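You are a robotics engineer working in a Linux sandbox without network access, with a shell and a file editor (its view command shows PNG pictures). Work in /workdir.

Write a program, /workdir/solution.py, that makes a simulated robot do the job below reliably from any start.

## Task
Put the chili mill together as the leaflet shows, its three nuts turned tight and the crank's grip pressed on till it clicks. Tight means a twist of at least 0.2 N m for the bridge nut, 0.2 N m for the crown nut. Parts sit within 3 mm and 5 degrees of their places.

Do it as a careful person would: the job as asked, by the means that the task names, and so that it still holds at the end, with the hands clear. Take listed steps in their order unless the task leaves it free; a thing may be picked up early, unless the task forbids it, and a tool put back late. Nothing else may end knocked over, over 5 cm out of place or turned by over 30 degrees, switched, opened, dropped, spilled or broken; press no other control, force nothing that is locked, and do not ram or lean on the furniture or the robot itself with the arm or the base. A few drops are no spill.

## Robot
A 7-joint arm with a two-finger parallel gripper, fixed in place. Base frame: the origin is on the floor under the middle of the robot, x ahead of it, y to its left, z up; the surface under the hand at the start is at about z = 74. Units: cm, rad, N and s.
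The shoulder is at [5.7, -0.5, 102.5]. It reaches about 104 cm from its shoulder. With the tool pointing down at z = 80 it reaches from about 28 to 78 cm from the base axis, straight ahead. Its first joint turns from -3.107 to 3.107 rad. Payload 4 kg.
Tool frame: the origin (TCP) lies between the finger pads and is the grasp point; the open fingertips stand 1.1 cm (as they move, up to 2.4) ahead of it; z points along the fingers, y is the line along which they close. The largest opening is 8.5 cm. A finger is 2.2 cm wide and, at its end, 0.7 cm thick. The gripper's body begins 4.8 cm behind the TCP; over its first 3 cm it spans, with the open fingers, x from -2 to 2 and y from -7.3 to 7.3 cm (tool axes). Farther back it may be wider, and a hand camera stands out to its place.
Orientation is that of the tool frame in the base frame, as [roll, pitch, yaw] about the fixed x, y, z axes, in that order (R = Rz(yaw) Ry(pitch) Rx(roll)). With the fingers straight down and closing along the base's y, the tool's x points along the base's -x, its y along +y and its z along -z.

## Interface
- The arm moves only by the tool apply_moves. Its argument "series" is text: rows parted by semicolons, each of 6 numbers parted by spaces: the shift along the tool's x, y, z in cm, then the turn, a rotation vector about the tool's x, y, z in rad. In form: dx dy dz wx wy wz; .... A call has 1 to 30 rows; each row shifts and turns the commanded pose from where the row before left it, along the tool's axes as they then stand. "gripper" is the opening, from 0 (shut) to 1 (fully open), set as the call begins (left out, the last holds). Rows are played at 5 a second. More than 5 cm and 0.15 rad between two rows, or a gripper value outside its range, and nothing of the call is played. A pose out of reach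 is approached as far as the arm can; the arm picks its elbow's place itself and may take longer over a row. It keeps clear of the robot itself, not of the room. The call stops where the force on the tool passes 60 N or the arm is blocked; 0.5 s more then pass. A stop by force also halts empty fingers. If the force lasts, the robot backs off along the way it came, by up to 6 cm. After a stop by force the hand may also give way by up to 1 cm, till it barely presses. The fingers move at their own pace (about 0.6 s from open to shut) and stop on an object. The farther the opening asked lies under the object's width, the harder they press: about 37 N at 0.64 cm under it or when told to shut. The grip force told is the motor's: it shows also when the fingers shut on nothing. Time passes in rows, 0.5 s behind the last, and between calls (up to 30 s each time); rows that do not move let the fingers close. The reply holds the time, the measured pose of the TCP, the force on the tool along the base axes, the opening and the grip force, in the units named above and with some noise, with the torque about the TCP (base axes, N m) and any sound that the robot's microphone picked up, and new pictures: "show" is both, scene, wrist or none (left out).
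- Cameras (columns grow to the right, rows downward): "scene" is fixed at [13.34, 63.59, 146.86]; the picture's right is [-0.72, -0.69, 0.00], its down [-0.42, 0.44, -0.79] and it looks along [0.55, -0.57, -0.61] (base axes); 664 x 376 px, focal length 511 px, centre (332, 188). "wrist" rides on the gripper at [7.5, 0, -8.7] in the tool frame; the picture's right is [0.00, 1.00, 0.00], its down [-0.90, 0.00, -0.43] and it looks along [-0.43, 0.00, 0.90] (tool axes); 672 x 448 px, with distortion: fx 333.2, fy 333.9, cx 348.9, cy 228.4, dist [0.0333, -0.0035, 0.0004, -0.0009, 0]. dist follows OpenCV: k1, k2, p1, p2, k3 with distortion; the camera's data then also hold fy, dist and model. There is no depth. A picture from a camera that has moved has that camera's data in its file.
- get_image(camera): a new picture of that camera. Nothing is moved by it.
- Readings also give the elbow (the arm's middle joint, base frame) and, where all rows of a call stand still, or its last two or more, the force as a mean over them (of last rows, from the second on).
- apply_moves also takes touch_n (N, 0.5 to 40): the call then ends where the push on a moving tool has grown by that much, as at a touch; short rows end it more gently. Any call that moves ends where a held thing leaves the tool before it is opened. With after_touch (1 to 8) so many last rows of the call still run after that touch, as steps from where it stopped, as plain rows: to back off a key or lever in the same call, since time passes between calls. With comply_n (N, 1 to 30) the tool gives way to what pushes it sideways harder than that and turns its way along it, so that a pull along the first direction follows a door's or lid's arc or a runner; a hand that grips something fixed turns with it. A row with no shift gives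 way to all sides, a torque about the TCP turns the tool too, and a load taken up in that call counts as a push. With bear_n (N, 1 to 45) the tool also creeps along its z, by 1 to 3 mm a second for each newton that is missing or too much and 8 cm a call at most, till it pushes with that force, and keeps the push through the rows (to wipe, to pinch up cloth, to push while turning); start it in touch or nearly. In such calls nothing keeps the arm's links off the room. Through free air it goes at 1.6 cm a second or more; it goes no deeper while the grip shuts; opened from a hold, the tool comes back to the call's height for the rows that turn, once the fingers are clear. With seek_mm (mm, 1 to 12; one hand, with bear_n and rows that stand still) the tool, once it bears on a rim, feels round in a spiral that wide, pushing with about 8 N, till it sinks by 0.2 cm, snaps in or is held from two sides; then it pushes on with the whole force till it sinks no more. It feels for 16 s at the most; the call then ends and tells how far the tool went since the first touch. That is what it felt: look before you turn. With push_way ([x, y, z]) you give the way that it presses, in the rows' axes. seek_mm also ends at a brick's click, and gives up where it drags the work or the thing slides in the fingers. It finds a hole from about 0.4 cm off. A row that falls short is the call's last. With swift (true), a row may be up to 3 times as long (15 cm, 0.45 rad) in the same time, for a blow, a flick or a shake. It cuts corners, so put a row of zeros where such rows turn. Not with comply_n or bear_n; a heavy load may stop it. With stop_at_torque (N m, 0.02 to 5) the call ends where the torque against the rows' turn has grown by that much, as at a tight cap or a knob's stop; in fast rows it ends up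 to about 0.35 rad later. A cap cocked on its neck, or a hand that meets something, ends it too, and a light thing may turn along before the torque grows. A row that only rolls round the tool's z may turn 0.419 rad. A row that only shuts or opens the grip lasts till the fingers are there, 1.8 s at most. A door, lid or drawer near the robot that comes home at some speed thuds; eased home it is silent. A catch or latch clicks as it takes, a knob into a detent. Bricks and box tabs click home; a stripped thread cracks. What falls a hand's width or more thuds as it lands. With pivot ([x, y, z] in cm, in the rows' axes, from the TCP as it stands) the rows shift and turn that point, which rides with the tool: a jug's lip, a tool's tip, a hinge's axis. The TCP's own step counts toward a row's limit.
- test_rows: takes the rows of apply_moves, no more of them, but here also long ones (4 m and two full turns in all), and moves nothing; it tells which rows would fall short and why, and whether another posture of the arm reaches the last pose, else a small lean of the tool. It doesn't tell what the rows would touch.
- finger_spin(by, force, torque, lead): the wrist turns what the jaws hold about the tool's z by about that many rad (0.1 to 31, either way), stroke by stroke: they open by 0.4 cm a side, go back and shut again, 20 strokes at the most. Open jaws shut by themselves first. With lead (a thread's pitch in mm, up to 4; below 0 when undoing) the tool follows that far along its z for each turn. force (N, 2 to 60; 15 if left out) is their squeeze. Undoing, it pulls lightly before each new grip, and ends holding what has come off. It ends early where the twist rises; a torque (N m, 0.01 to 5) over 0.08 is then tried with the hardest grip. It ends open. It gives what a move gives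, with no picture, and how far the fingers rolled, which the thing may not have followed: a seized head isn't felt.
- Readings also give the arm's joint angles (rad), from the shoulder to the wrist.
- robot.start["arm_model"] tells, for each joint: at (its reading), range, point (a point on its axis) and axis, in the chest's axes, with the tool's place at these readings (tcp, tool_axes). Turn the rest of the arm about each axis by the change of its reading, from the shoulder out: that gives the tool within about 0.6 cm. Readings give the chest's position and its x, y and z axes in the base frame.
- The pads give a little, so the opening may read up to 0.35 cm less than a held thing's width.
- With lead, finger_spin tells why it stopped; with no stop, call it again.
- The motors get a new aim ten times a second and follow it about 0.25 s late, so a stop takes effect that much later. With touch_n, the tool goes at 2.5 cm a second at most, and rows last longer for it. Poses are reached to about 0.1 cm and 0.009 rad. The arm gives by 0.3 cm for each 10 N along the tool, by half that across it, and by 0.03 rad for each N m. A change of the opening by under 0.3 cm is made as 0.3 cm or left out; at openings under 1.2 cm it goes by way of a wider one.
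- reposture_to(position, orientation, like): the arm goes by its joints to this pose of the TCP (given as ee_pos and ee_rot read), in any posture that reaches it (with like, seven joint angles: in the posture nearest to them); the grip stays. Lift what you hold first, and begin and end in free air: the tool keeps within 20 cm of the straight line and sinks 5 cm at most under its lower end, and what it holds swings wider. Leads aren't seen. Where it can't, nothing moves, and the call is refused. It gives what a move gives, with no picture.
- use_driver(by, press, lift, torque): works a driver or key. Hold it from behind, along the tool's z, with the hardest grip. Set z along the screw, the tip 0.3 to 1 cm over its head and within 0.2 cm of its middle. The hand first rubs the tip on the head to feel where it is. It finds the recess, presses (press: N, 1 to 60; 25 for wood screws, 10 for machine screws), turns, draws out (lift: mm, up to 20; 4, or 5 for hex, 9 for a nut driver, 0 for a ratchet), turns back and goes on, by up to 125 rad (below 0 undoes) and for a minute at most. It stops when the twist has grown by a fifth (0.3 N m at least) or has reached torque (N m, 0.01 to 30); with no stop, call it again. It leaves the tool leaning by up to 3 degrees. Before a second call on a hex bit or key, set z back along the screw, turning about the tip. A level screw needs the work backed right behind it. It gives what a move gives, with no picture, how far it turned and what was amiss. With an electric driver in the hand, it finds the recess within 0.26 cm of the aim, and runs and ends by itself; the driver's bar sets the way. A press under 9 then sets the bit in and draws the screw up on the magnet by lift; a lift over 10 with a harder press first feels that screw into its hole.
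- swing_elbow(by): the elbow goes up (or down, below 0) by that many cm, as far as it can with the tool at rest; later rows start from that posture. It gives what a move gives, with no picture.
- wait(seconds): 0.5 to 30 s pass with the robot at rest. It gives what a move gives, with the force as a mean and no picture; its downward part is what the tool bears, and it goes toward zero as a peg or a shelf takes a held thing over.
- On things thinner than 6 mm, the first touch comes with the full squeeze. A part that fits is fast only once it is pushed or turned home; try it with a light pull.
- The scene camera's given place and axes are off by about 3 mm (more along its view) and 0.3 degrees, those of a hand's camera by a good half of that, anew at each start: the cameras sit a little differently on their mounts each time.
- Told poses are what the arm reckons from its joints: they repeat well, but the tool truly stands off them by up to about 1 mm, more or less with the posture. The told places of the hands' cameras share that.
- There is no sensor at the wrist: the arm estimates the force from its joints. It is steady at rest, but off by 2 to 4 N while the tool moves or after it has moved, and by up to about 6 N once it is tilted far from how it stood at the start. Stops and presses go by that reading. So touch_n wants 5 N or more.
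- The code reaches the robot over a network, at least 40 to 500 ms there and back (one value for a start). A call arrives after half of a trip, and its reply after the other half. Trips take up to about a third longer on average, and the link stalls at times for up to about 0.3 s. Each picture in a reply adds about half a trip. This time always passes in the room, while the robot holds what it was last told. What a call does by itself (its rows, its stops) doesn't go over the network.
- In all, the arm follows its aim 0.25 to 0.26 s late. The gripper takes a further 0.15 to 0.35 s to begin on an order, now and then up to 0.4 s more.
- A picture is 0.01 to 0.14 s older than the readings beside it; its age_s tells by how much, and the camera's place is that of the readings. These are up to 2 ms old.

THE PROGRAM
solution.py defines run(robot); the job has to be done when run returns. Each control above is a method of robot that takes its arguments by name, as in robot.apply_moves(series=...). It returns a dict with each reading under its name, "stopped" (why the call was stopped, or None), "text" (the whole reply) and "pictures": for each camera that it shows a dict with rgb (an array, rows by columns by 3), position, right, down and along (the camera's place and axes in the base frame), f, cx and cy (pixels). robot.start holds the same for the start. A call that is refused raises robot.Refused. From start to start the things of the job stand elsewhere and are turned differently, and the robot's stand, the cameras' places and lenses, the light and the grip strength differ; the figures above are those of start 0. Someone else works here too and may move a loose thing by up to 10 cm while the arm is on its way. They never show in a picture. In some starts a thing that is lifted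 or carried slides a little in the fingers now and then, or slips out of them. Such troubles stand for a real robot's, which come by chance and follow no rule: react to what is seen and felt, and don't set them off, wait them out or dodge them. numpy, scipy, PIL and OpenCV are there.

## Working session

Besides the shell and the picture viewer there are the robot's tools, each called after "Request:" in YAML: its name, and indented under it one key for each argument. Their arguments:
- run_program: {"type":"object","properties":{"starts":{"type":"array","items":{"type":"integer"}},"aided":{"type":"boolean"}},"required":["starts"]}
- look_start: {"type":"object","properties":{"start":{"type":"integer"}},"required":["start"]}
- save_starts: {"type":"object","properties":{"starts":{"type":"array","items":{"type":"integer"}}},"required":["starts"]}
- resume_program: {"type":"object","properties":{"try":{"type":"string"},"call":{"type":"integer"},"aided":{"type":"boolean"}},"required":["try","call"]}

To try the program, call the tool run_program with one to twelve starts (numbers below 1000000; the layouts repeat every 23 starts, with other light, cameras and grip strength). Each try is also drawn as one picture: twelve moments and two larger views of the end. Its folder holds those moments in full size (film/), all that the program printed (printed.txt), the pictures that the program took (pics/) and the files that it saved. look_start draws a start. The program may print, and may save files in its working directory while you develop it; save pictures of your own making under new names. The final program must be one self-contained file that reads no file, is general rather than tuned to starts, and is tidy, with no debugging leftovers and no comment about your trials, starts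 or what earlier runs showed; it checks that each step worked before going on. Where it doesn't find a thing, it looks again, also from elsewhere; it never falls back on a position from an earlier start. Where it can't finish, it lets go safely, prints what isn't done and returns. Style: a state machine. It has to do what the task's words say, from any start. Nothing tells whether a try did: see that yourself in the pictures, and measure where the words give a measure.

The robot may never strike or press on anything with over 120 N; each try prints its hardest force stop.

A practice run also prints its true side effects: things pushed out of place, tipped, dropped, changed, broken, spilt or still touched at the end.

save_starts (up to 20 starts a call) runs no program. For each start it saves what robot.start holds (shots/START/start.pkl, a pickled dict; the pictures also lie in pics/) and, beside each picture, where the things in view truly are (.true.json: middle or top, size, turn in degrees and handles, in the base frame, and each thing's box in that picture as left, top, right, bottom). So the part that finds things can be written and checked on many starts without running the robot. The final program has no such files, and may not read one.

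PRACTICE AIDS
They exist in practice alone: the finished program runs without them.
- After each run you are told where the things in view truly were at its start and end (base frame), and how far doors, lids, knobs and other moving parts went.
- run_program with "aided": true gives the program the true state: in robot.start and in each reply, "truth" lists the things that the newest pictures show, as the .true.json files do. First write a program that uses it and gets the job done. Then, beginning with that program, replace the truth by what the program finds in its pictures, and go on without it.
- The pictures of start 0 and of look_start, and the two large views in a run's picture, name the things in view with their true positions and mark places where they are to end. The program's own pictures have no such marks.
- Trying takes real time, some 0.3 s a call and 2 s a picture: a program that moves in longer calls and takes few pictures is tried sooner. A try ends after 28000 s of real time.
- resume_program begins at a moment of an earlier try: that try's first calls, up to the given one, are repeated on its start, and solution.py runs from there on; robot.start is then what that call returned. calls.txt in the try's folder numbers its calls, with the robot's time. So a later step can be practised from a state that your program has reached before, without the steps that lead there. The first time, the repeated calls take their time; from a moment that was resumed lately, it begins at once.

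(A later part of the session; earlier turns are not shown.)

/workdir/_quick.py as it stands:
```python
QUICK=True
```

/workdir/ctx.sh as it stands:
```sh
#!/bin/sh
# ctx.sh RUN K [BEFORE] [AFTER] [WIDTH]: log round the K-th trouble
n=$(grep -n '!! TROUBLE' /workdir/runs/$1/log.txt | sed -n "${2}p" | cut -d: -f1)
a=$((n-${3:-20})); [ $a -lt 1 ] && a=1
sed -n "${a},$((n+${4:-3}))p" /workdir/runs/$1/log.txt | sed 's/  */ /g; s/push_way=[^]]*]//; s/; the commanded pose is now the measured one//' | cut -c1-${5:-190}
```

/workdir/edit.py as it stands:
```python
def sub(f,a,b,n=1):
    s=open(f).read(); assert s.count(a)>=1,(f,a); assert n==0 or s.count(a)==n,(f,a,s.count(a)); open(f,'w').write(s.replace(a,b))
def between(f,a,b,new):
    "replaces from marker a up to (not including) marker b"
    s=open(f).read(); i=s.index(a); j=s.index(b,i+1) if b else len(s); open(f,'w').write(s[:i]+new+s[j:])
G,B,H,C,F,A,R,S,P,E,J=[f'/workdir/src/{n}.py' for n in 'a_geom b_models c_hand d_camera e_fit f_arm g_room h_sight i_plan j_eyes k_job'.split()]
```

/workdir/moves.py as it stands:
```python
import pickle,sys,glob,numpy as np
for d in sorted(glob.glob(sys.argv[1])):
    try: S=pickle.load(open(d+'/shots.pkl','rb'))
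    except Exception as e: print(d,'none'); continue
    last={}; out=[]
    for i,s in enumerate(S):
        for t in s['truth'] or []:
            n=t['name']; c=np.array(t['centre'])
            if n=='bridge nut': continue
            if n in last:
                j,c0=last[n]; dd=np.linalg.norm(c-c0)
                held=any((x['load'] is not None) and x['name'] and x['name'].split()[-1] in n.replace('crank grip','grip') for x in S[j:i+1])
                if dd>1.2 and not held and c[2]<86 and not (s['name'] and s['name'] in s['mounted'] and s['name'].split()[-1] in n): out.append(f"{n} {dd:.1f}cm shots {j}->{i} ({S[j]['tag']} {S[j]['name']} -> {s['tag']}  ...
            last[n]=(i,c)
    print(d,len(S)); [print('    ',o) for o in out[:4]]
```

Request:
run_program:
  starts: [49,50,51,53,54,57,59,60,61,62,67,58]
  aided: true

```text
start 49: the program ran to its end; ended at 966 s after 368 calls; force stops 0; side effects: none; picture: runs/016_start49/film.png
truly, at the start (base frame, cm): mill case middle [62.8, -11.2, 84.3], turned 6.0 degrees; spice till middle [44.6, 8.9, 76.7], turned -40.0 degrees; cone burr middle [63.1, 4.8, 76.8], turned -108.0 degrees; ring burr middle [71.2, 3.7, 76.2], turned -90.0 degrees; spacer sleeve middle [49.8, -6.1, 76.9], turned 122.0 degrees; mill hopper middle [69.0, 22.6, 76.9], turned -150.0 degrees; mill bridge middle [71.7, -31.3, 76.6], turned -90.0 degrees; thrust washer middle [55.7, -36.8, 76.2], turned -90.0 degrees; setting collar middle [53.0, -47.2, 74.5], turned -17.0 degrees; mill crank middle [76.8, -38.3, 75.9], turned -99.0 degrees; bridge nut middle [39.2, -30.1, 74.7], turned 36.0 degrees; bridge nut middle [42.8, -23.3, 74.7], turned 102.0 degrees; crown nut middle [48.6, -17.8, 76.3],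 turned -172.0 degrees; crank grip middle [41.5, -2.8, 75.4], turned -70.0 degrees
truly, at the end (base frame, cm): mill case middle [62.8, -11.2, 84.3], turned 6.0 degrees; spice till middle [62.8, -10.3, 78.2], turned 6.0 degrees; cone burr middle [62.5, -8.7, 83.3], turned -110.0 degrees; ring burr middle [62.6, -8.6, 82.7], turned 2.0 degrees; mill hopper middle [62.6, -8.6, 85.3], turned -179.0 degrees; mill bridge middle [62.5, -8.7, 88.9], turned 6.0 degrees; setting collar middle [62.5, -8.7, 90.3], turned 106.0 degrees; mill crank middle [65.2, -5.9, 92.6], turned 46.0 degrees; bridge nut middle [68.2, -8.1, 90.6], turned 69.0 degrees; bridge nut middle [56.9, -9.3, 90.6], turned 142.0 degrees; crown nut middle [62.5, -8.7, 93.5], turned -168.0 degrees; crank grip middle [68.1, -3.0, 94.4], turned -120.0 degrees; mill board middle [60.2, -10.8, 75.2], turned -90.0 degrees; leaflet middle [87.9, 16.0, 87.3], turned -90.0 degrees

start 50: the program ran to its end; ended at 975 s after 356 calls; force stops 0; side effects: none; picture: runs/016_start50/film.png
truly, at the start (base frame, cm): mill case middle [60.8, -10.4, 84.3], turned 4.0 degrees; spice till middle [45.8, -3.9, 76.3], turned 29.0 degrees; cone burr middle [62.1, 18.4, 76.8], turned -21.0 degrees; ring burr middle [75.0, -6.6, 76.2], turned 92.0 degrees; spacer sleeve middle [51.9, 15.5, 76.9], turned -95.0 degrees; mill hopper middle [74.9, 7.8, 78.1], turned -171.0 degrees; mill bridge middle [76.7, -31.3, 76.6], turned -90.0 degrees; thrust washer middle [60.7, -36.8, 76.2], turned -90.0 degrees; setting collar middle [45.0, -32.1, 74.5], turned -143.0 degrees; mill crank middle [67.2, -26.6, 76.6], turned -16.0 degrees; bridge nut middle [53.4, -34.9, 75.9], turned -68.0 degrees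; bridge nut middle [45.9, -42.9, 74.7], turned -94.0 degrees; crown nut middle [45.5, -22.5, 75.1], turned 24.0 degrees; crank grip middle [57.1, -28.9, 76.6], turned -168.0 degrees; mill board middle [65.2, -10.8, 75.2], turned -90.0 degrees
truly, at the end (base frame, cm): mill case middle [60.8, -10.4, 84.3], turned 4.0 degrees; spice till middle [60.9, -9.5, 78.2], turned 4.0 degrees; cone burr middle [60.6, -7.8, 83.3], turned 56.0 degrees; ring burr middle [60.6, -7.9, 82.7], turned -168.0 degrees; mill hopper middle [60.6, -8.0, 85.3], turned 171.0 degrees; mill bridge middle [60.7, -7.9, 88.9], turned 4.0 degrees; setting collar middle [60.6, -7.9, 90.3], turned 135.0 degrees; mill crank middle [63.5, -5.2, 92.6], turned 42.0 degrees; bridge nut middle [54.9, -8.2, 90.6], turned -46.0 degrees; bridge nut middle [66.3, -7.5, 90.6], turned -91.0 degrees; crown nut middle [60.6, -7.9, 93.5], turned -96.0 degrees; crank grip middle [66.5, -2.5, 94.4], turned 72.0 degrees; mill board middle [65.2, -10.8, 75.2], turned -90.0 degrees; leaflet middle [93.4, 20.5, 87.3], turned -90.0 degrees

start 51: the program ran to its end; ended at 1075 s after 418 calls; force stops 0; side effects: none; picture: runs/016_start51/film.png
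truly, at the start (base frame, cm): mill case middle [74.9, 21.5, 84.1], turned 180.0 degrees; spice till middle [40.2, 35.2, 76.2], turned -146.0 degrees; cone burr middle [62.5, 28.5, 76.8], turned 124.0 degrees; ring burr middle [70.9, 35.9, 76.2], turned 98.0 degrees; spacer sleeve middle [46.3, 52.0, 76.9], turned 5.0 degrees; mill hopper middle [59.8, 38.1, 78.1], turned -68.0 degrees; mill bridge middle [71.7, 3.7, 76.6], turned -90.0 degrees; thrust washer middle [55.7, -1.8, 76.2], turned -90.0 degrees; setting collar middle [48.0, 15.8, 75.7], turned -37.0 degrees; mill crank middle [59.3, -9.9, 75.4], turned 166.0 degrees; bridge nut middle [47.1, 24.5, 75.9], turned 166.0 degrees; bridge nut middle [52.9, 23.6, 75.9], turned 18.0 degrees; crown nut middle [50.3, 7.2, 76.3], turned 25.0 degrees; crank grip middle [37.3, -2.8, 75.4], turned -28.0 degrees; mill board middle [60.2, 24.2, 75.2], turned -90.0 degrees
truly, at the end (base frame, cm): mill case middle [66.5, 20.4, 84.3], turned 157.0 degrees; spice till middle [66.3, 19.5, 78.2], turned 157.0 degrees; cone burr middle [65.6, 18.1, 83.3], turned 68.0 degrees; ring burr middle [65.5, 18.0, 82.7], turned 61.0 degrees; spacer sleeve middle [65.6, 18.0, 86.6], turned -5.0 degrees; mill hopper middle [65.6, 18.0, 85.3], turned -95.0 degrees; mill bridge middle [65.6, 18.1, 88.9], turned -23.0 degrees; setting collar middle [65.6, 18.0, 90.3], turned -96.0 degrees; mill crank middle [61.9, 16.7, 92.6], turned -161.0 degrees; bridge nut middle [60.3, 20.2, 90.6], turned -124.0 degrees; bridge nut middle [70.8, 15.8, 90.6], turned -98.0 degrees; crown nut middle [65.6, 18.0, 93.5], turned -65.0 degrees; crank grip middle [58.0, 15.4, 94.4], turned -42.0 degrees; mill board middle [60.1, 24.2, 75.2], turned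 -90.0 degrees

start 53: the program ran to its end; ended at 1353 s after 489 calls; force stops 0; side effects: none; picture: runs/016_start53/film.png
truly, at the start (base frame, cm): mill case middle [62.2, -0.8, 84.3], turned -90.0 degrees; spice till middle [49.0, 27.4, 76.7], turned -108.0 degrees; cone burr middle [59.5, 13.4, 76.8], turned 140.0 degrees; ring burr middle [71.2, 13.7, 76.2], turned -90.0 degrees; spacer sleeve middle [41.5, 19.7, 75.7], turned 32.0 degrees; mill hopper middle [66.2, 23.9, 78.1], turned -90.0 degrees; mill bridge middle [71.7, -21.3, 76.6], turned -90.0 degrees; thrust washer middle [55.7, -26.8, 76.2], turned -90.0 degrees; setting collar middle [43.9, -30.6, 75.4], turned -49.0 degrees; mill crank middle [65.3, -15.1, 76.6], turned -54.0 degrees; bridge nut middle [47.6, -7.7, 75.9], turned 102.0 degrees; bridge nut middle [54.6, -35.3, 74.7], turned -54.0 degrees; crown nut middle [45.5, 17.8, 76.3], turned -82.0 degrees; crank grip middle [47.6, -1.3, 76.6], turned -31.0 degrees
truly, at the end (base frame, cm): mill case middle [62.4, -1.1, 84.3], turned -88.0 degrees; spice till middle [63.3, -1.1, 78.2], turned -88.0 degrees; cone burr middle [64.9, -1.0, 83.3], turned 127.0 degrees; ring burr middle [64.9, -1.0, 82.7], turned 84.0 degrees; spacer sleeve middle [65.0, -0.9, 86.6], turned 59.0 degrees; mill hopper middle [64.9, -0.9, 85.3], turned -111.0 degrees; mill bridge middle [65.0, -0.9, 88.9], turned -88.0 degrees; setting collar middle [65.0, -0.9, 90.3], turned -80.0 degrees; mill crank middle [67.5, -3.9, 92.6], turned -49.0 degrees; bridge nut middle [64.8, 4.7, 90.6], turned -84.0 degrees; bridge nut middle [65.1, -6.7, 90.6], turned 72.0 degrees; crown nut middle [64.9, -1.0, 93.5], turned -116.0 degrees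; crank grip middle [70.2, -7.0, 94.4], turned -141.0 degrees; mill board middle [60.2, -0.8, 75.2], turned -90.0 degrees

start 54: the program ran to its end; ended at 1255 s after 689 calls; force stops 0; side effects: none; picture: runs/016_start54/film.png
truly, at the start (base frame, cm): mill case middle [39.8, -55.1, 84.3], turned -135.0 degrees; spice till middle [41.3, -26.1, 76.5], turned 16.0 degrees; cone burr middle [55.9, -33.5, 76.8], turned -31.0 degrees; ring burr middle [50.1, -47.5, 76.2], turned 138.0 degrees; spacer sleeve middle [26.6, -37.6, 75.7], turned -40.0 degrees; mill hopper middle [63.9, -37.8, 78.1], turned 37.0 degrees; mill bridge middle [32.1, -76.4, 76.6], turned -135.0 degrees; thrust washer middle [16.9, -68.9, 76.2], turned -135.0 degrees; setting collar middle [3.4, -69.7, 74.5], turned -113.0 degrees; mill crank middle [23.1, -68.1, 76.6], turned 48.0 degrees; bridge nut middle [28.5, -43.6, 75.9], turned 129.0 degrees; bridge nut middle [20.0, -47.9, 75.3], turned -135.0 degrees; crown nut middle [10.0, -75.2, 75.1], turned -111.0 degrees; crank grip middle [14.4, -57.0, 76.6], turned -39.0 degrees
truly, at the end (base frame, cm): mill case middle [39.9, -55.1, 84.3], turned -135.0 degrees; spice till middle [40.6, -55.7, 78.2], turned -135.0 degrees; cone burr middle [41.7, -57.0, 83.3], turned -42.0 degrees; ring burr middle [41.7, -57.0, 82.7], turned 138.0 degrees; spacer sleeve middle [41.7, -56.9, 86.6], turned -38.0 degrees; mill hopper middle [41.7, -56.9, 85.3], turned -29.0 degrees; mill bridge middle [41.7, -57.0, 88.9], turned -135.0 degrees; thrust washer middle [16.9, -68.9, 76.2], turned -135.0 degrees; setting collar middle [3.4, -69.7, 74.5], turned -113.0 degrees; mill crank middle [23.1, -68.1, 76.6],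 turned 48.0 degrees; bridge nut middle [45.7, -52.9, 90.6], turned 165.0 degrees; bridge nut middle [20.0, -47.9, 75.3], turned -135.0 degrees; crank grip middle [14.2, -57.3, 76.6], turned -125.0 degrees; mill board middle [38.5, -53.7, 75.2], turned -135.0 degrees

start 57: the program ran to its end; ended at 1196 s after 410 calls; force stops 0; side effects: none; picture: runs/016_start57/film.png
truly, at the start (base frame, cm): mill case middle [66.8, -9.4, 84.3], turned -89.0 degrees; spice till middle [48.9, -21.7, 76.7], turned -89.0 degrees; cone burr middle [65.4, 7.2, 76.8], turned -177.0 degrees; ring burr middle [73.8, 4.0, 76.2], turned 53.0 degrees; spacer sleeve middle [49.0, 18.0, 76.9], turned -37.0 degrees; mill hopper middle [69.5, 20.5, 78.1], turned 62.0 degrees; mill bridge middle [76.6, -29.8, 76.6], turned -89.0 degrees; thrust washer middle [60.6, -35.5, 76.2], turned -89.0 degrees; setting collar middle [51.1, -6.9, 75.7], turned 94.0 degrees; mill crank middle [83.2, -15.4, 76.2], turned -12.0 degrees; bridge nut middle [55.7, -36.6, 75.9], turned 64.0 degrees; bridge nut middle [54.8, -31.0, 75.9], turned 174.0 degrees; crown nut middle [46.0, -43.2, 75.1], turned 110.0 degrees; crank grip middle [44.8, -37.1, 75.4], turned 87.0 degrees
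truly, at the end (base frame, cm): mill case middle [66.8, -9.4, 84.3], turned -89.0 degrees; spice till middle [67.8, -9.5, 78.2], turned -89.0 degrees; cone burr middle [69.3, -9.4, 83.3], turned 177.0 degrees; ring burr middle [69.4, -9.4, 82.7], turned 50.0 degrees; mill hopper middle [69.4, -9.4, 85.3], turned -59.0 degrees; mill bridge middle [69.4, -9.4, 88.9], turned -90.0 degrees; setting collar middle [69.4, -9.3, 90.3], turned 53.0 degrees; mill crank middle [72.0, -12.3, 92.6], turned -49.0 degrees; bridge nut middle [69.3, -3.7, 90.6], turned -92.0 degrees; bridge nut middle [69.4, -15.1, 90.6], turned -77.0 degrees; crown nut middle [69.4, -9.4, 93.5], turned 19.0 degrees; crank grip middle [74.7, -15.3, 94.4], turned -123.0 degrees; mill board middle [64.8, -9.4, 75.2], turned -89.0 degrees

start 59: the program ran to its end; ended at 1099 s after 474 calls; force stops 0; side effects: none; picture: runs/016_start59/film.png
truly, at the start (base frame, cm): mill case middle [62.2, -5.8, 84.3], turned -90.0 degrees; spice till middle [45.4, 8.9, 76.7], turned -88.0 degrees; cone burr middle [63.6, 6.2, 76.8], turned -115.0 degrees; ring burr middle [70.0, 18.6, 76.2], turned 15.0 degrees; spacer sleeve middle [46.8, 1.5, 76.9], turned -33.0 degrees; mill hopper middle [56.3, 23.2, 78.1], turned 176.0 degrees; mill bridge middle [71.7, -26.3, 76.6], turned -90.0 degrees; thrust washer middle [55.7, -31.8, 76.2], turned -90.0 degrees; setting collar middle [55.0, -43.6, 74.5], turned -107.0 degrees; mill crank middle [63.3, -28.8, 77.0], turned -47.0 degrees; bridge nut middle [40.7, 1.4, 74.7], turned -74.0 degrees; bridge nut middle [41.1, -31.6, 74.7], turned -128.0 degrees; crown nut middle [49.0, -9.1, 76.3], turned -80.0 degrees; crank grip middle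 [42.5, -25.4, 75.9], turned 146.0 degrees
truly, at the end (base frame, cm): mill case middle [62.2, -5.8, 84.3], turned -90.0 degrees; cone burr middle [64.7, -5.8, 83.3], turned -66.0 degrees; ring burr middle [64.7, -5.8, 82.7], turned 87.0 degrees; mill hopper middle [64.7, -5.8, 85.3], turned 118.0 degrees; mill bridge middle [64.8, -5.9, 88.9], turned 90.0 degrees; setting collar middle [64.8, -5.8, 90.3], turned -138.0 degrees; mill crank middle [67.3, -8.8, 92.6], turned -50.0 degrees; bridge nut middle [64.7, -11.5, 90.6], turned -13.0 degrees; bridge nut middle [64.7, -0.1, 90.6], turned -19.0 degrees; crown nut middle [64.7, -5.8, 93.5], turned -19.0 degrees; crank grip middle [69.9, -11.9, 94.4], turned -74.0 degrees; mill board middle [60.2, -5.8, 75.2], turned -90.0 degrees; leaflet middle [87.6, 16.4, 87.3], turned -91.0 degrees

start 60: the program ran to its end; ended at 1623 s after 585 calls; force stops 0; side effects: none; picture: runs/016_start60/film.png
truly, at the start (base frame, cm): mill case middle [68.3, 9.3, 84.3], turned -173.0 degrees; spice till middle [48.2, 15.1, 76.5], turned -179.0 degrees; cone burr middle [80.8, 13.1, 76.8], turned -140.0 degrees; ring burr middle [66.2, 25.6, 76.2], turned 76.0 degrees; spacer sleeve middle [59.9, 32.6, 76.9], turned 56.0 degrees; mill hopper middle [72.3, 36.2, 78.1], turned 99.0 degrees; mill bridge middle [76.7, -11.3, 76.6], turned -90.0 degrees; thrust washer middle [60.7, -16.8, 76.2], turned -90.0 degrees; setting collar middle [49.5, -18.8, 75.7], turned 15.0 degrees; mill crank middle [68.8, -13.2, 77.0], turned 10.0 degrees; bridge nut middle [49.6, -9.8, 75.9], turned 14.0 degrees; bridge nut middle [54.5, -12.7, 75.9], turned -83.0 degrees; crown nut middle [53.2, -0.4, 76.3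], turned -136.0 degrees; crank grip middle [47.0, 4.3, 75.4], turned 5.0 degrees
truly, at the end (base frame, cm): mill case middle [68.3, 9.2, 84.3], turned -173.0 degrees; spice till middle [68.5, 8.3, 78.2], turned -173.0 degrees; cone burr middle [68.7, 6.7, 83.3], turned -136.0 degrees; ring burr middle [68.6, 6.7, 82.7], turned 63.0 degrees; spacer sleeve middle [68.7, 6.7, 86.6], turned 76.0 degrees; mill hopper middle [68.6, 6.7, 85.3], turned 75.0 degrees; mill bridge middle [68.5, 6.6, 88.9], turned 7.0 degrees; setting collar middle [68.7, 6.7, 90.3], turned -40.0 degrees; mill crank middle [66.1, 3.7, 92.6], turned -131.0 degrees; bridge nut middle [74.3, 7.4, 90.6], turned -141.0 degrees; bridge nut middle [62.9, 6.0, 90.0], turned 117.0 degrees; crown nut middle [68.6, 6.7, 93.5], turned -152.0 degrees; crank grip middle [63.5, 0.6, 94.4], turned -102.0 degrees; mill board middle [65.2, 9.2, 75.2], turned -90.0 degrees

start 61: the program ran to its end; ended at 1399 s after 551 calls; force stops 0; side effects: none; picture: runs/016_start61/film.png
truly, at the start (base frame, cm): mill case middle [67.8, -11.1, 84.3], turned 103.0 degrees; spice till middle [51.9, -5.2, 76.7], turned -16.0 degrees; cone burr middle [61.4, 15.9, 76.8], turned 141.0 degrees; ring burr middle [76.2, 3.7, 76.2], turned -90.0 degrees; spacer sleeve middle [47.4, 13.8, 74.8], turned 88.0 degrees; mill hopper middle [73.9, 16.1, 78.1], turned -147.0 degrees; mill bridge middle [76.7, -31.3, 76.6], turned -90.0 degrees; thrust washer middle [60.7, -36.8, 76.2], turned -90.0 degrees; setting collar middle [51.1, -23.8, 75.7], turned 168.0 degrees; mill crank middle [69.5, -33.7, 77.0], turned 115.0 degrees; bridge nut middle [52.0, -30.8, 75.9], turned -74.0 degrees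; bridge nut middle [48.1, -40.9, 75.0], turned 72.0 degrees; crown nut middle [45.8, -21.0, 75.1], turned 179.0 degrees; crank grip middle [50.1, -46.0, 75.4], turned -80.0 degrees
truly, at the end (base frame, cm): mill case middle [67.7, -11.0, 84.3], turned 103.0 degrees; cone burr middle [65.2, -11.7, 83.3], turned 130.0 degrees; ring burr middle [65.2, -11.7, 82.7], turned -171.0 degrees; mill hopper middle [65.2, -11.7, 85.3], turned -175.0 degrees; mill bridge middle [65.3, -11.7, 88.9], turned -77.0 degrees; setting collar middle [65.2, -11.7, 90.3], turned 161.0 degrees; mill crank middle [62.0, -9.3, 92.6], turned 143.0 degrees; bridge nut middle [63.9, -6.1, 90.6], turned -152.0 degrees; crown nut middle [65.2, -11.6, 93.5], turned 6.0 degrees; crank grip middle [58.8, -6.8, 94.4], turned 83.0 degrees; mill board middle [65.2, -10.8, 75.2], turned -90.0 degrees

start 62: the program ran to its end; ended at 1012 s after 354 calls; force stops 0; side effects: none; picture: runs/016_start62/film.png
truly, at the start (base frame, cm): mill case middle [67.2, -10.8, 84.3], turned -90.0 degrees; spice till middle [55.0, 4.9, 76.7], turned 86.0 degrees; cone burr middle [76.7, 16.8, 76.8], turned 180.0 degrees; ring burr middle [72.2, 7.8, 76.2], turned 52.0 degrees; spacer sleeve middle [50.3, 12.5, 76.9], turned -25.0 degrees; mill hopper middle [64.0, 21.0, 77.7], turned -142.0 degrees; mill bridge middle [76.7, -31.3, 76.6], turned -90.0 degrees; thrust washer middle [60.7, -36.8, 76.2], turned -90.0 degrees; setting collar middle [55.9, -45.1, 74.5], turned -98.0 degrees; mill crank middle [61.8, -27.8, 76.6], turned -150.0 degrees; bridge nut middle [50.7, -7.6, 75.9], turned -111.0 degrees; bridge nut middle [52.7, -23.2, 75.9], turned 49.0 degrees; crown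 nut middle [43.7, -32.6, 75.1], turned 107.0 degrees; crank grip middle [43.8, -24.3, 75.4], turned -26.0 degrees; mill board middle [65.2, -10.8, 75.2], turned -90.0 degrees
truly, at the end (base frame, cm): mill case middle [67.2, -10.8, 84.3], turned -90.0 degrees; spice till middle [68.1, -10.7, 78.2], turned -90.0 degrees; cone burr middle [69.7, -10.8, 83.3], turned 167.0 degrees; ring burr middle [69.8, -10.8, 82.7], turned -46.0 degrees; mill hopper middle [69.9, -10.9, 85.3], turned 27.0 degrees; mill bridge middle [69.7, -10.8, 88.9], turned -90.0 degrees; setting collar middle [69.7, -10.7, 90.3], turned 178.0 degrees; mill crank middle [72.3, -13.7, 92.6], turned -49.0 degrees; bridge nut middle [69.7, -16.5, 90.6], turned 80.0 degrees; bridge nut middle [69.7, -5.1, 90.6], turned 60.0 degrees; crown nut middle [69.7, -10.8, 93.5], turned 32.0 degrees; crank grip middle [75.0, -16.8, 94.4], turned 101.0 degrees; mill board middle [65.2, -10.8, 75.2], turned -90.0 degrees

start 67: the program ran to its end; ended at 1404 s after 764 calls; force stops 0; side effects: none; picture: runs/016_start67/film.png
truly, at the start (base frame, cm): mill case middle [67.2, -0.8, 84.3], turned -90.0 degrees; spice till middle [48.8, 15.9, 76.7], turned 140.0 degrees; cone burr middle [64.6, 11.2, 76.8], turned -34.0 degrees; ring burr middle [76.2, 13.7, 76.2], turned -90.0 degrees; spacer sleeve middle [57.0, 30.3, 75.7], turned -121.0 degrees; mill hopper middle [68.0, 28.9, 78.1], turned 29.0 degrees; mill bridge middle [76.7, -21.3, 76.6], turned -90.0 degrees; thrust washer middle [60.7, -26.8, 76.2], turned -90.0 degrees; setting collar middle [54.7, -23.6, 75.7], turned 7.0 degrees; mill crank middle [68.0, -12.3, 76.6], turned -178.0 degrees; bridge nut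 middle [46.6, -31.1, 74.7], turned -1.0 degrees; bridge nut middle [55.4, -32.0, 75.0], turned -71.0 degrees; crown nut middle [51.3, -5.7, 76.3], turned 68.0 degrees; crank grip middle [45.5, -16.9, 75.4], turned -144.0 degrees
truly, at the end (base frame, cm): mill case middle [67.2, -0.8, 84.3], turned -90.0 degrees; spice till middle [68.1, -0.7, 78.2], turned -90.0 degrees; cone burr middle [69.8, -0.8, 83.3], turned 43.0 degrees; ring burr middle [69.8, -0.8, 82.7], turned 1.0 degrees; spacer sleeve middle [69.7, -0.8, 86.6], turned -95.0 degrees; mill hopper middle [70.0, -0.8, 85.3], turned 90.0 degrees; mill bridge middle [69.8, -0.7, 88.9], turned 90.0 degrees; setting collar middle [69.7, -0.7, 90.3], turned -12.0 degrees; mill crank middle [72.3, -3.9, 93.7], turned -50.0 degrees; bridge nut middle [69.7, 4.9, 90.6], turned 60.0 degrees; bridge nut middle [69.7, -6.5, 90.6], turned 66.0 degrees; crown nut middle [51.3, -5.7, 76.3], turned 68.0 degrees; crank grip middle [45.5, -16.9, 75.4], turned -144.0 degrees; mill board middle [65.2, -0.8, 75.2], turned -90.0 degrees

start 58: the program ran to its end; ended at 1092 s after 416 calls; force stops 0; side effects: none; picture: runs/016_start58/film.png
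truly, at the start (base frame, cm): mill case middle [62.2, -15.8, 84.3], turned -90.0 degrees; spice till middle [42.3, 8.7, 76.3], turned -174.0 degrees; cone burr middle [75.4, -11.1, 76.8], turned -6.0 degrees; ring burr middle [71.2, -1.3, 76.2], turned -90.0 degrees; spacer sleeve middle [48.9, -15.1, 76.9], turned 117.0 degrees; mill hopper middle [61.8, 13.5, 78.1], turned -159.0 degrees; mill bridge middle [71.7, -36.3, 76.6], turned -90.0 degrees; thrust washer middle [55.7, -41.8, 76.2], turned -90.0 degrees; setting collar middle [48.0, -33.6, 75.7], turned -124.0 degrees; mill crank middle [62.4, -46.3, 76.2], turned -136.0 degrees; bridge nut middle [52.0, -47.7, 74.7], turned -137.0 degrees; bridge nut middle [49.2, -25.1, 75.9], turned -122.0 degrees; crown nut middle [40.5, -16.7, 75.1], turned -5.0 degrees; crank grip middle [40.1, -33.6, 75.4], turned 2.0 degrees
truly, at the end (base frame, cm): mill case middle [62.2, -15.8, 84.3], turned -90.0 degrees; spice till middle [63.2, -15.8, 78.2], turned -90.0 degrees; cone burr middle [64.7, -15.8, 83.3], turned -14.0 degrees; ring burr middle [64.8, -15.9, 82.7], turned -165.0 degrees; spacer sleeve middle [64.8, -15.8, 86.6], turned -14.0 degrees; mill hopper middle [64.8, -15.9, 85.3], turned 155.0 degrees; mill bridge middle [64.8, -15.8, 88.9], turned 90.0 degrees; setting collar middle [64.8, -15.7, 90.3], turned 10.0 degrees; mill crank middle [67.3, -18.7, 92.6], turned -50.0 degrees; bridge nut middle [64.8, -21.5, 90.6], turned -40.0 degrees; bridge nut middle [64.8, -10.1, 90.6], turned 23.0 degrees; crown nut middle [64.8, -15.8, 93.5], turned -41.0 degrees; crank grip middle [69.9, -21.8, 94.4], turned -124.0 degrees; mill board middle [60.2, -15.8, 75.2], turned -90.0 degrees
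```

```bash
cd /workdir
for d in runs/016_start*; do echo "== $d $(tail -1 $d/log.txt)"; grep -A1 '!! TROUBLE' $d/log.txt | grep -v '^!!\|^--' | cut -c1-130 | uniq -c | head -8; done; for d in runs/016_start*; do awk -v d=$d '/^== /{st=$2" "$3" "$4} /left the tool/&&/#/{print d, st, $1,$2,$3,$4, substr($0, match($0,/row [0-9]+/), 6), substr($0, match($0,/->/), 26)}' $d/log.txt; done | sed 's/runs.016_//; s/  */ /g'; python3 moves.py 'runs/016_start*' | grep -B1 "cm shots"
```

```text
== runs/016_start49 cpu 50.018395568
== runs/016_start50 cpu 48.189213555
== runs/016_start51 cpu 62.401344662
      1 carry: the arm did not get there: stopped in row 5: the held thing left the tool; the commanded pose is now the measured one
== runs/016_start53 cpu 74.475052222
      4 take: the crank is not between the fingers
== runs/016_start54 cpu 114.305123152
      1 verify: the hopper stands 2.5 cm out of its seat
      4 plan_mounting: the second nut is not where it was
      1 plan_mounting: the second nut could not be made out
      1 plan_mounting: there is no place to see the second nut from
      2 plan_mounting: the second nut is not where it was
      2 plan_mounting: the second nut could not be made out
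      3 plan_mounting: the second nut is not where it was
      1 plan_mounting: the second nut could not be made out
== runs/016_start57 cpu 52.933467972
      1 carry: the arm did not get there: stopped in row 13: the held thing left the tool; the commanded pose is now the measured one
== runs/016_start58 cpu 59.057895456
== runs/016_start59 cpu 66.297065693
      2 take: the crank is not between the fingers
      1 verify: the crank stands 1.6 cm out of its seat
== runs/016_start60 cpu 93.822749559
      1 lift: the arm did not get there: stopped in row 4: the held thing left the tool; the commanded pose is now the measured one
      1 carry: the arm did not get there: stopped in row 19: the held thing left the tool; the commanded pose is now the measured one
      6 plan_mounting: the second nut is not where it was
== runs/016_start61 cpu 67.802515407
      1 carry: there is no free way for the hand
      1 take: the second nut is not between the fingers
      1 carry: the arm did not get there: stopped in row 7: the held thing left the tool; the commanded pose is now the measured one
      1 carry: the arm did not get there: stopped in row 4: the held thing left the tool; the commanded pose is now the measured one
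== runs/016_start62 cpu 47.783459834
== runs/016_start67 cpu 119.929888421
      1 carry: there is no free way for the hand
      1 verify: the crank stands 1.6 cm out of its seat
      1 verify: the crank stands 0.9 cm out of its seat
      1 verify: the crank stands 1.6 cm out of its seat
      2 plan_mounting: the crank is not where it was
     10 _choose2: the crank is not in sight
start51 carry collar left #282 t608 16 rows row 5: -> [49.68 16.06 85.62] F[-
start53 take crank #346 t855 3 rows row 2: -> [ 64.54 -14.03 79.1 ] 
start57 carry crown left #300 t740 17 rows row 13 -> [ 62.98 -18.77 98.87] 
start60 lift till #31 t75 4 rows row 4: -> [47.4 16.08 81.3 ] F[-
start60 carry second nut #230 t589 24 rows row 19 -> [57.16 -6.8 95.5 ] F[ 
start61 carry crown left #385 t869 13 rows row 7: -> [ 52.62 -17.7 92.25] 
start61 carry crown left #441 t982 7 rows row 4: -> [ 51.41 -31.53 79.94] 
runs/016_start49 97
     cone burr 5.7cm shots 16->17 (verify till -> plan_mounting cone)
--
runs/016_start51 114
     mill case 8.5cm shots 17->18 (take case -> locate_case case)
     mill bridge 1.6cm shots 17->18 (take case -> locate_case case)
--
runs/016_start54 300
     mill hopper 7.4cm shots 40->41 (plan_mounting hopper -> plan_mounting hopper)
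runs/016_start57 110
     crown nut 34.9cm shots 80->81 (take crown -> survey crown)
--
runs/016_start61 163
     cone burr 9.3cm shots 31->32 (verify till -> plan_mounting cone)
     crown nut 11.9cm shots 115->116 (take crown -> survey crown)
     crown nut 39.3cm shots 133->134 (take crown -> survey crown)
```

```bash
cd /workdir && ./ctx.sh 016_start53 1 16 0 | grep -v " picture "; grep -n "estimate: crank\|confirm\|transfer: crank" runs/016_start53/log.txt | sed -n '/crank/,$p' | tail -22 | sed 's/  */ /g' | cut -c1-160; echo; ./ctx.sh 016_start67 2 52 0 | grep -v " picture " | sed -n '/plan_mounting crank/,$p'
```

```text
== plan_mounting crank
 #279 t709 14 rows gripper=1.0 -> [ 66.11 -15.81 85.78] F[-0.5 -0.9 -0.7] w8.53 
 estimate: crank 1 views merit 1.22 at [ 65.32 -15.01 77. ] axis [ 0. -0. 1.] err [0.02 0.09 0.4 ] tilt 0/7 (0.3s)
 #281 t716 26 rows gripper=1.0 -> [ 65.52 -15.62 86.27] F[-0.9 -0.8 -0.5] w8.53 
 estimate: crank 2 views merit 1.27 at [ 65.24 -15. 76.65] axis [ 0.1 -0.08 0.99] err [-0.06 0.1 0.05] tilt 7/7 (0.1s)
 transfer: crank pitch 0 cost 0.3+0.4 open 3.4 (1.7s)
== take crank
 #283 t726 29 rows gripper=0.4 -> [ 65.05 -14.37 82.31] F[-0.2 -1.6 -0.4] w3.40 
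 confirm: [ 0.01 -0.05 0. ] err [-0.01 0.07 0.05] tilt 7/7 (0.1s)
 #285 t729 7 rows touch_n=10 -> [ 64.76 -14.08 78.8 ] F[-0.8 -0.6 -0.7] w3.40 
 #286 t730 2 rows -> [ 64.8 -14.26 78.95] F[-1. -1.1 -0.6] w3.40 
 #287 t732 2 rows -> [ 64.73 -14.09 78.88] F[-1. -1.4 -0.7] w3.40 
 #288 t734 3 rows gripper=0.07 -> [ 64.77 -14.12 78.98] F[-0.1 -0.7 2.3] w0.64 
!! TROUBLE the crank is not between the fingers
572: transfer: crank pitch 0 cost 0.3+0.0 open 3.4 (0.2s)
576: confirm: [ 0. 0.01 -0. ] err [-0.09 0.09 -0. ] tilt 8/7 (0.1s)
599: estimate: crank 7 views merit 0.93 at [ 65.24 -15.01 76.6 ] axis [ 0.06 -0.09 0.99] err [-0.06 -0.01 -0. ] tilt 6/7 (0.7s)
600: estimate: crank 7 views merit 0.90 at [ 65.24 -15.01 76.6 ] axis [ 0.06 -0.09 0.99] err [-0.06 -0.01 0. ] tilt 6/7 (0.7s)
615: estimate: crank 1 views merit 1.21 at [ 65.1 -14.87 76.08] axis [-0. -0.21 0.98] err [-0.2 0.13 -0.52] tilt 12/7 (0.2s)
618: estimate: crank 2 views merit 1.26 at [ 65.24 -15. 76.59] axis [ 0.08 -0.11 0.99] err [-0.06 -0. -0.01] tilt 8/7 (0.2s)
619: transfer: crank pitch 8 cost 0.5+0.5 open 3.4 (0.5s)
623: confirm: [ 0.04 -0.03 0. ] err [-0. -0.02 -0.01] tilt 8/7 (0.1s)
648: estimate: crank 7 views merit 0.83 at [ 65.04 -15.1 76.57] axis [ 0.06 -0.11 0.99] err [-0.16 -0. -0.03] tilt 7/7 (0.6s)
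649: estimate: crank 7 views merit 0.79 at [ 65.04 -15.1 76.57] axis [ 0.06 -0.11 0.99] err [-0.16 -0. -0.03] tilt 7/7 (0.5s)
664: estimate: crank 1 views merit 1.15 at [ 65.01 -15.21 77.33] axis [-0. 0. 1.] err [-0.19 -0.11 0.73] tilt 0/7 (0.2s)
667: estimate: crank 2 views merit 1.17 at [ 65.07 -15.05 76.69] axis [ 0.09 -0.06 0.99] err [-0.13 0.05 0.09] tilt 6/7 (0.5s)
668: transfer: crank pitch 0 cost 0.3+0.4 open 3.4 (0.3s)
672: confirm: [ 0.03 -0.03 0. ] err [-0.09 0.03 0.09] tilt 6/7 (0.1s)
697: estimate: crank 7 views merit 0.97 at [ 64.98 -15.16 76.61] axis [ 0.07 -0.11 0.99] err [-0.12 0.04 0.01] tilt 7/7 (0.6s)
698: estimate: crank 7 views merit 0.93 at [ 64.98 -15.16 76.61] axis [ 0.07 -0.11 0.99] err [-0.12 0.04 0.01] tilt 7/7 (0.6s)
713: estimate: crank 1 views merit 1.15 at [ 65.23 -15.31 76.1 ] axis [ 0.25 -0.35 0.9 ] err [ 0.13 -0.11 -0.5 ] tilt 25/7 (0.2s)
716: estimate: crank 2 views merit 1.13 at [ 64.98 -15.13 76.54] axis [ 0.08 -0.11 0.99] err [-0.12 0.07 -0.06] tilt 8/7 (0.4s)
717: transfer: crank pitch 8 cost 0.5+0.0 open 3.4 (0.2s)
721: confirm: [-0.03 -0.01 0. ] err [-0.16 0.05 -0.06] tilt 8/7 (0.1s)
763: confirm: [-0.08 -0.02 -0. ] err [-0.2 -0.04 0. ] tilt 0/0 (0.1s)
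835: confirm: [-0.01 0.01 -0. ] err [-0.12 0.03 -0.02] tilt 0/0 (0.1s)

== plan_mounting crank
 #278 t627 3 rows gripper=1.0 -> [68.28 20.21 86.14] F[ 2.5 -1.9 -1.3] w8.53 
 estimate: crank 1 views merit 1.35 at [68.41 20.55 76.46] axis [-0.04 -0.1 0.99] err [ 0.01 -0.05 -0.14] tilt 6/7 (0.2s)
 #280 t632 22 rows gripper=1.0 -> [68.96 19.36 85.63] F[ 1.2 -1.9 -0.8] w8.53 
 estimate: crank 2 views merit 1.31 at [68.45 20.57 76.68] axis [ 0.01 -0.12 0.99] err [ 0.05 -0.03 0.08] tilt 7/7 (0.3s)
 transfer: crank pitch 8 cost 0.1+0.0 open 3.4 (0.0s)
== take crank
 #282 t635 7 rows gripper=0.4 -> [68.62 22.01 81.57] F[ 2.1 -1.6 -0.9] w3.35 
 confirm: [-0.04 -0.03 -0. ] err [ 0.01 -0.05 0.08] tilt 7/7 (0.1s)
 #284 t638 8 rows touch_n=10 -> [68.45 21.93 78.06] F[ 3.2 -0.9 -1.1] w3.35 
 #285 t639 3 rows gripper=0.07 -> [68.47 21.93 78.11] F[ 2.9 -1. -0.3] w1.40 
 in_hand: moved [0.01 0.01 0. ] turned -0.0 share 0.46 err [-0.01 -0.1 0.09] tilt 7/7 (0.0s)
== lift crank left 0.20
 #287 t641 4 rows -> [68.53 21.88 81.16] F[ 1.4 -0.9 -2.4] w1.40 
== carry crank left 3.25
 #288 t644 13 rows -> [71.07 -2.66 99.09] F[ 1.8 -2. -2.2] w1.40 
== align crank left 5.13
 in_hand: moved [-0. -0. 0.] turned 0.0 share 0.48 err [-0.01 -0.08 0.07] tilt 0/1 (0.0s)
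 mill_again: share True case [69.8 -0.81 75.2 ] -90.64 (0.2s)
== insert crank left 5.14
 #290 t646 3 rows -> [71.39 -2.69 97.17] F[ 1.6 -2.6 -2.2] w1.40 
 #291 t648 2 rows -> [71.31 -2.59 97.16] F[ 1.3 -2.4 -1.9] w1.40 
 #292 t648 2 rows -> [71.34 -2.69 97.16] F[ 1.7 -1.9 -2.5] w1.40 
 #293 t652 15 rows touch_n=6.0 -> [71.42 -2.72 96.36] F[ 2. -0.4 -2.8] w1.40 stopped in row 15: TOUCH
 #294 t655 10 rows bear_n=8  seek_mm=4 -> [71.23 -2.73 95.03] F[ 1.7 -1.2 -1.2] w1.40 the tool went since the first touch: [-0.18, 0.03, -1.18] | stopped in row 10: it sank and bears again, 
 #295 t656 2 rows touch_n=6.0 -> [71.21 -2.74 95.03] F[ 2. -1.4 -1.2] w1.40 stopped in row 2: TOUCH
 #296 t663 10 rows bear_n=8  seek_mm=4 -> [71.14 -2.75 95.01] F[ 1.1 -0.6 -1.8] w1.40 the tool went since the first touch: [-0.06, 0.0, -0.02] | stopped in row 10: it sank and bears again, o
== release crank left 1.03
 #297 t664 3 rows gripper=0.25 -> [71.15 -2.74 95.01] F[ 1.3 -0.5 -1.8] w2.12 
 #298 t666 5 rows -> [71.18 -2.7 99.04] F[ 2.1 -0.1 -2.1] w2.12 
== verify crank
 #299 t668 4 rows gripper=1.0 -> [ 72.07 -3.72 102.36] F[ 1.1 0.1 -1.3] w8.50 
 mill_again: share True case [69.79 -0.84 75.2 ] -90.42 (0.2s)
 off_seat: crank 1.56 err [ 0.01 -0.04 0.54] tilt 0/8 (0.2s)
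 #301 t674 22 rows gripper=1.0 -> [ 71.97 -2.38 103.93] F[ 1.4 -1.7 -1.1] w8.53 
 mill_again: share True case [69.77 -0.78 75.2 ] -90.40 (0.2s)
 off_seat: crank 1.6 err [0.02 0.08 0.55] tilt 1/8 (0.2s)
!! TROUBLE the crank stands 1.6 cm out of its seat
```

```bash
cd /workdir; ls; wc -l src/*.py
```

```text
__pycache__
_quick.py
_res.py
build.sh
collect.py
ctx.sh
dev.py
devwrap.py
e1.py
edit.py
handeye.py
he0.npy
he_all.pkl
he_all.py
labels.py
lg.sh
lib0.py
m1.py
m2.py
m3.py
measure.py
moves.py
names.py
net1.npz
net2.npz
pack.py
pics
poses.py
render.py
res.py
runs
sheet.py
shots
shots.py
showlab.py
solution.py
src
src_015
start0
t1.py
t2.py
t3.py
t4.py
tp_a.log
tp_b.log
tplan.py
train
train.py
train1.log
train2.log
truth.py
ts_a.log
ts_b.log
tsurvey.py
v
   310 src/a_geom.py
    70 src/b_models.py
    54 src/c_hand.py
   177 src/d_camera.py
   168 src/e_fit.py
   128 src/f_arm.py
   144 src/g_room.py
   141 src/h_sight.py
   308 src/i_plan.py
   222 src/j_eyes.py
   399 src/k_job.py
   949 src/z_weights.py
  3070 total
```

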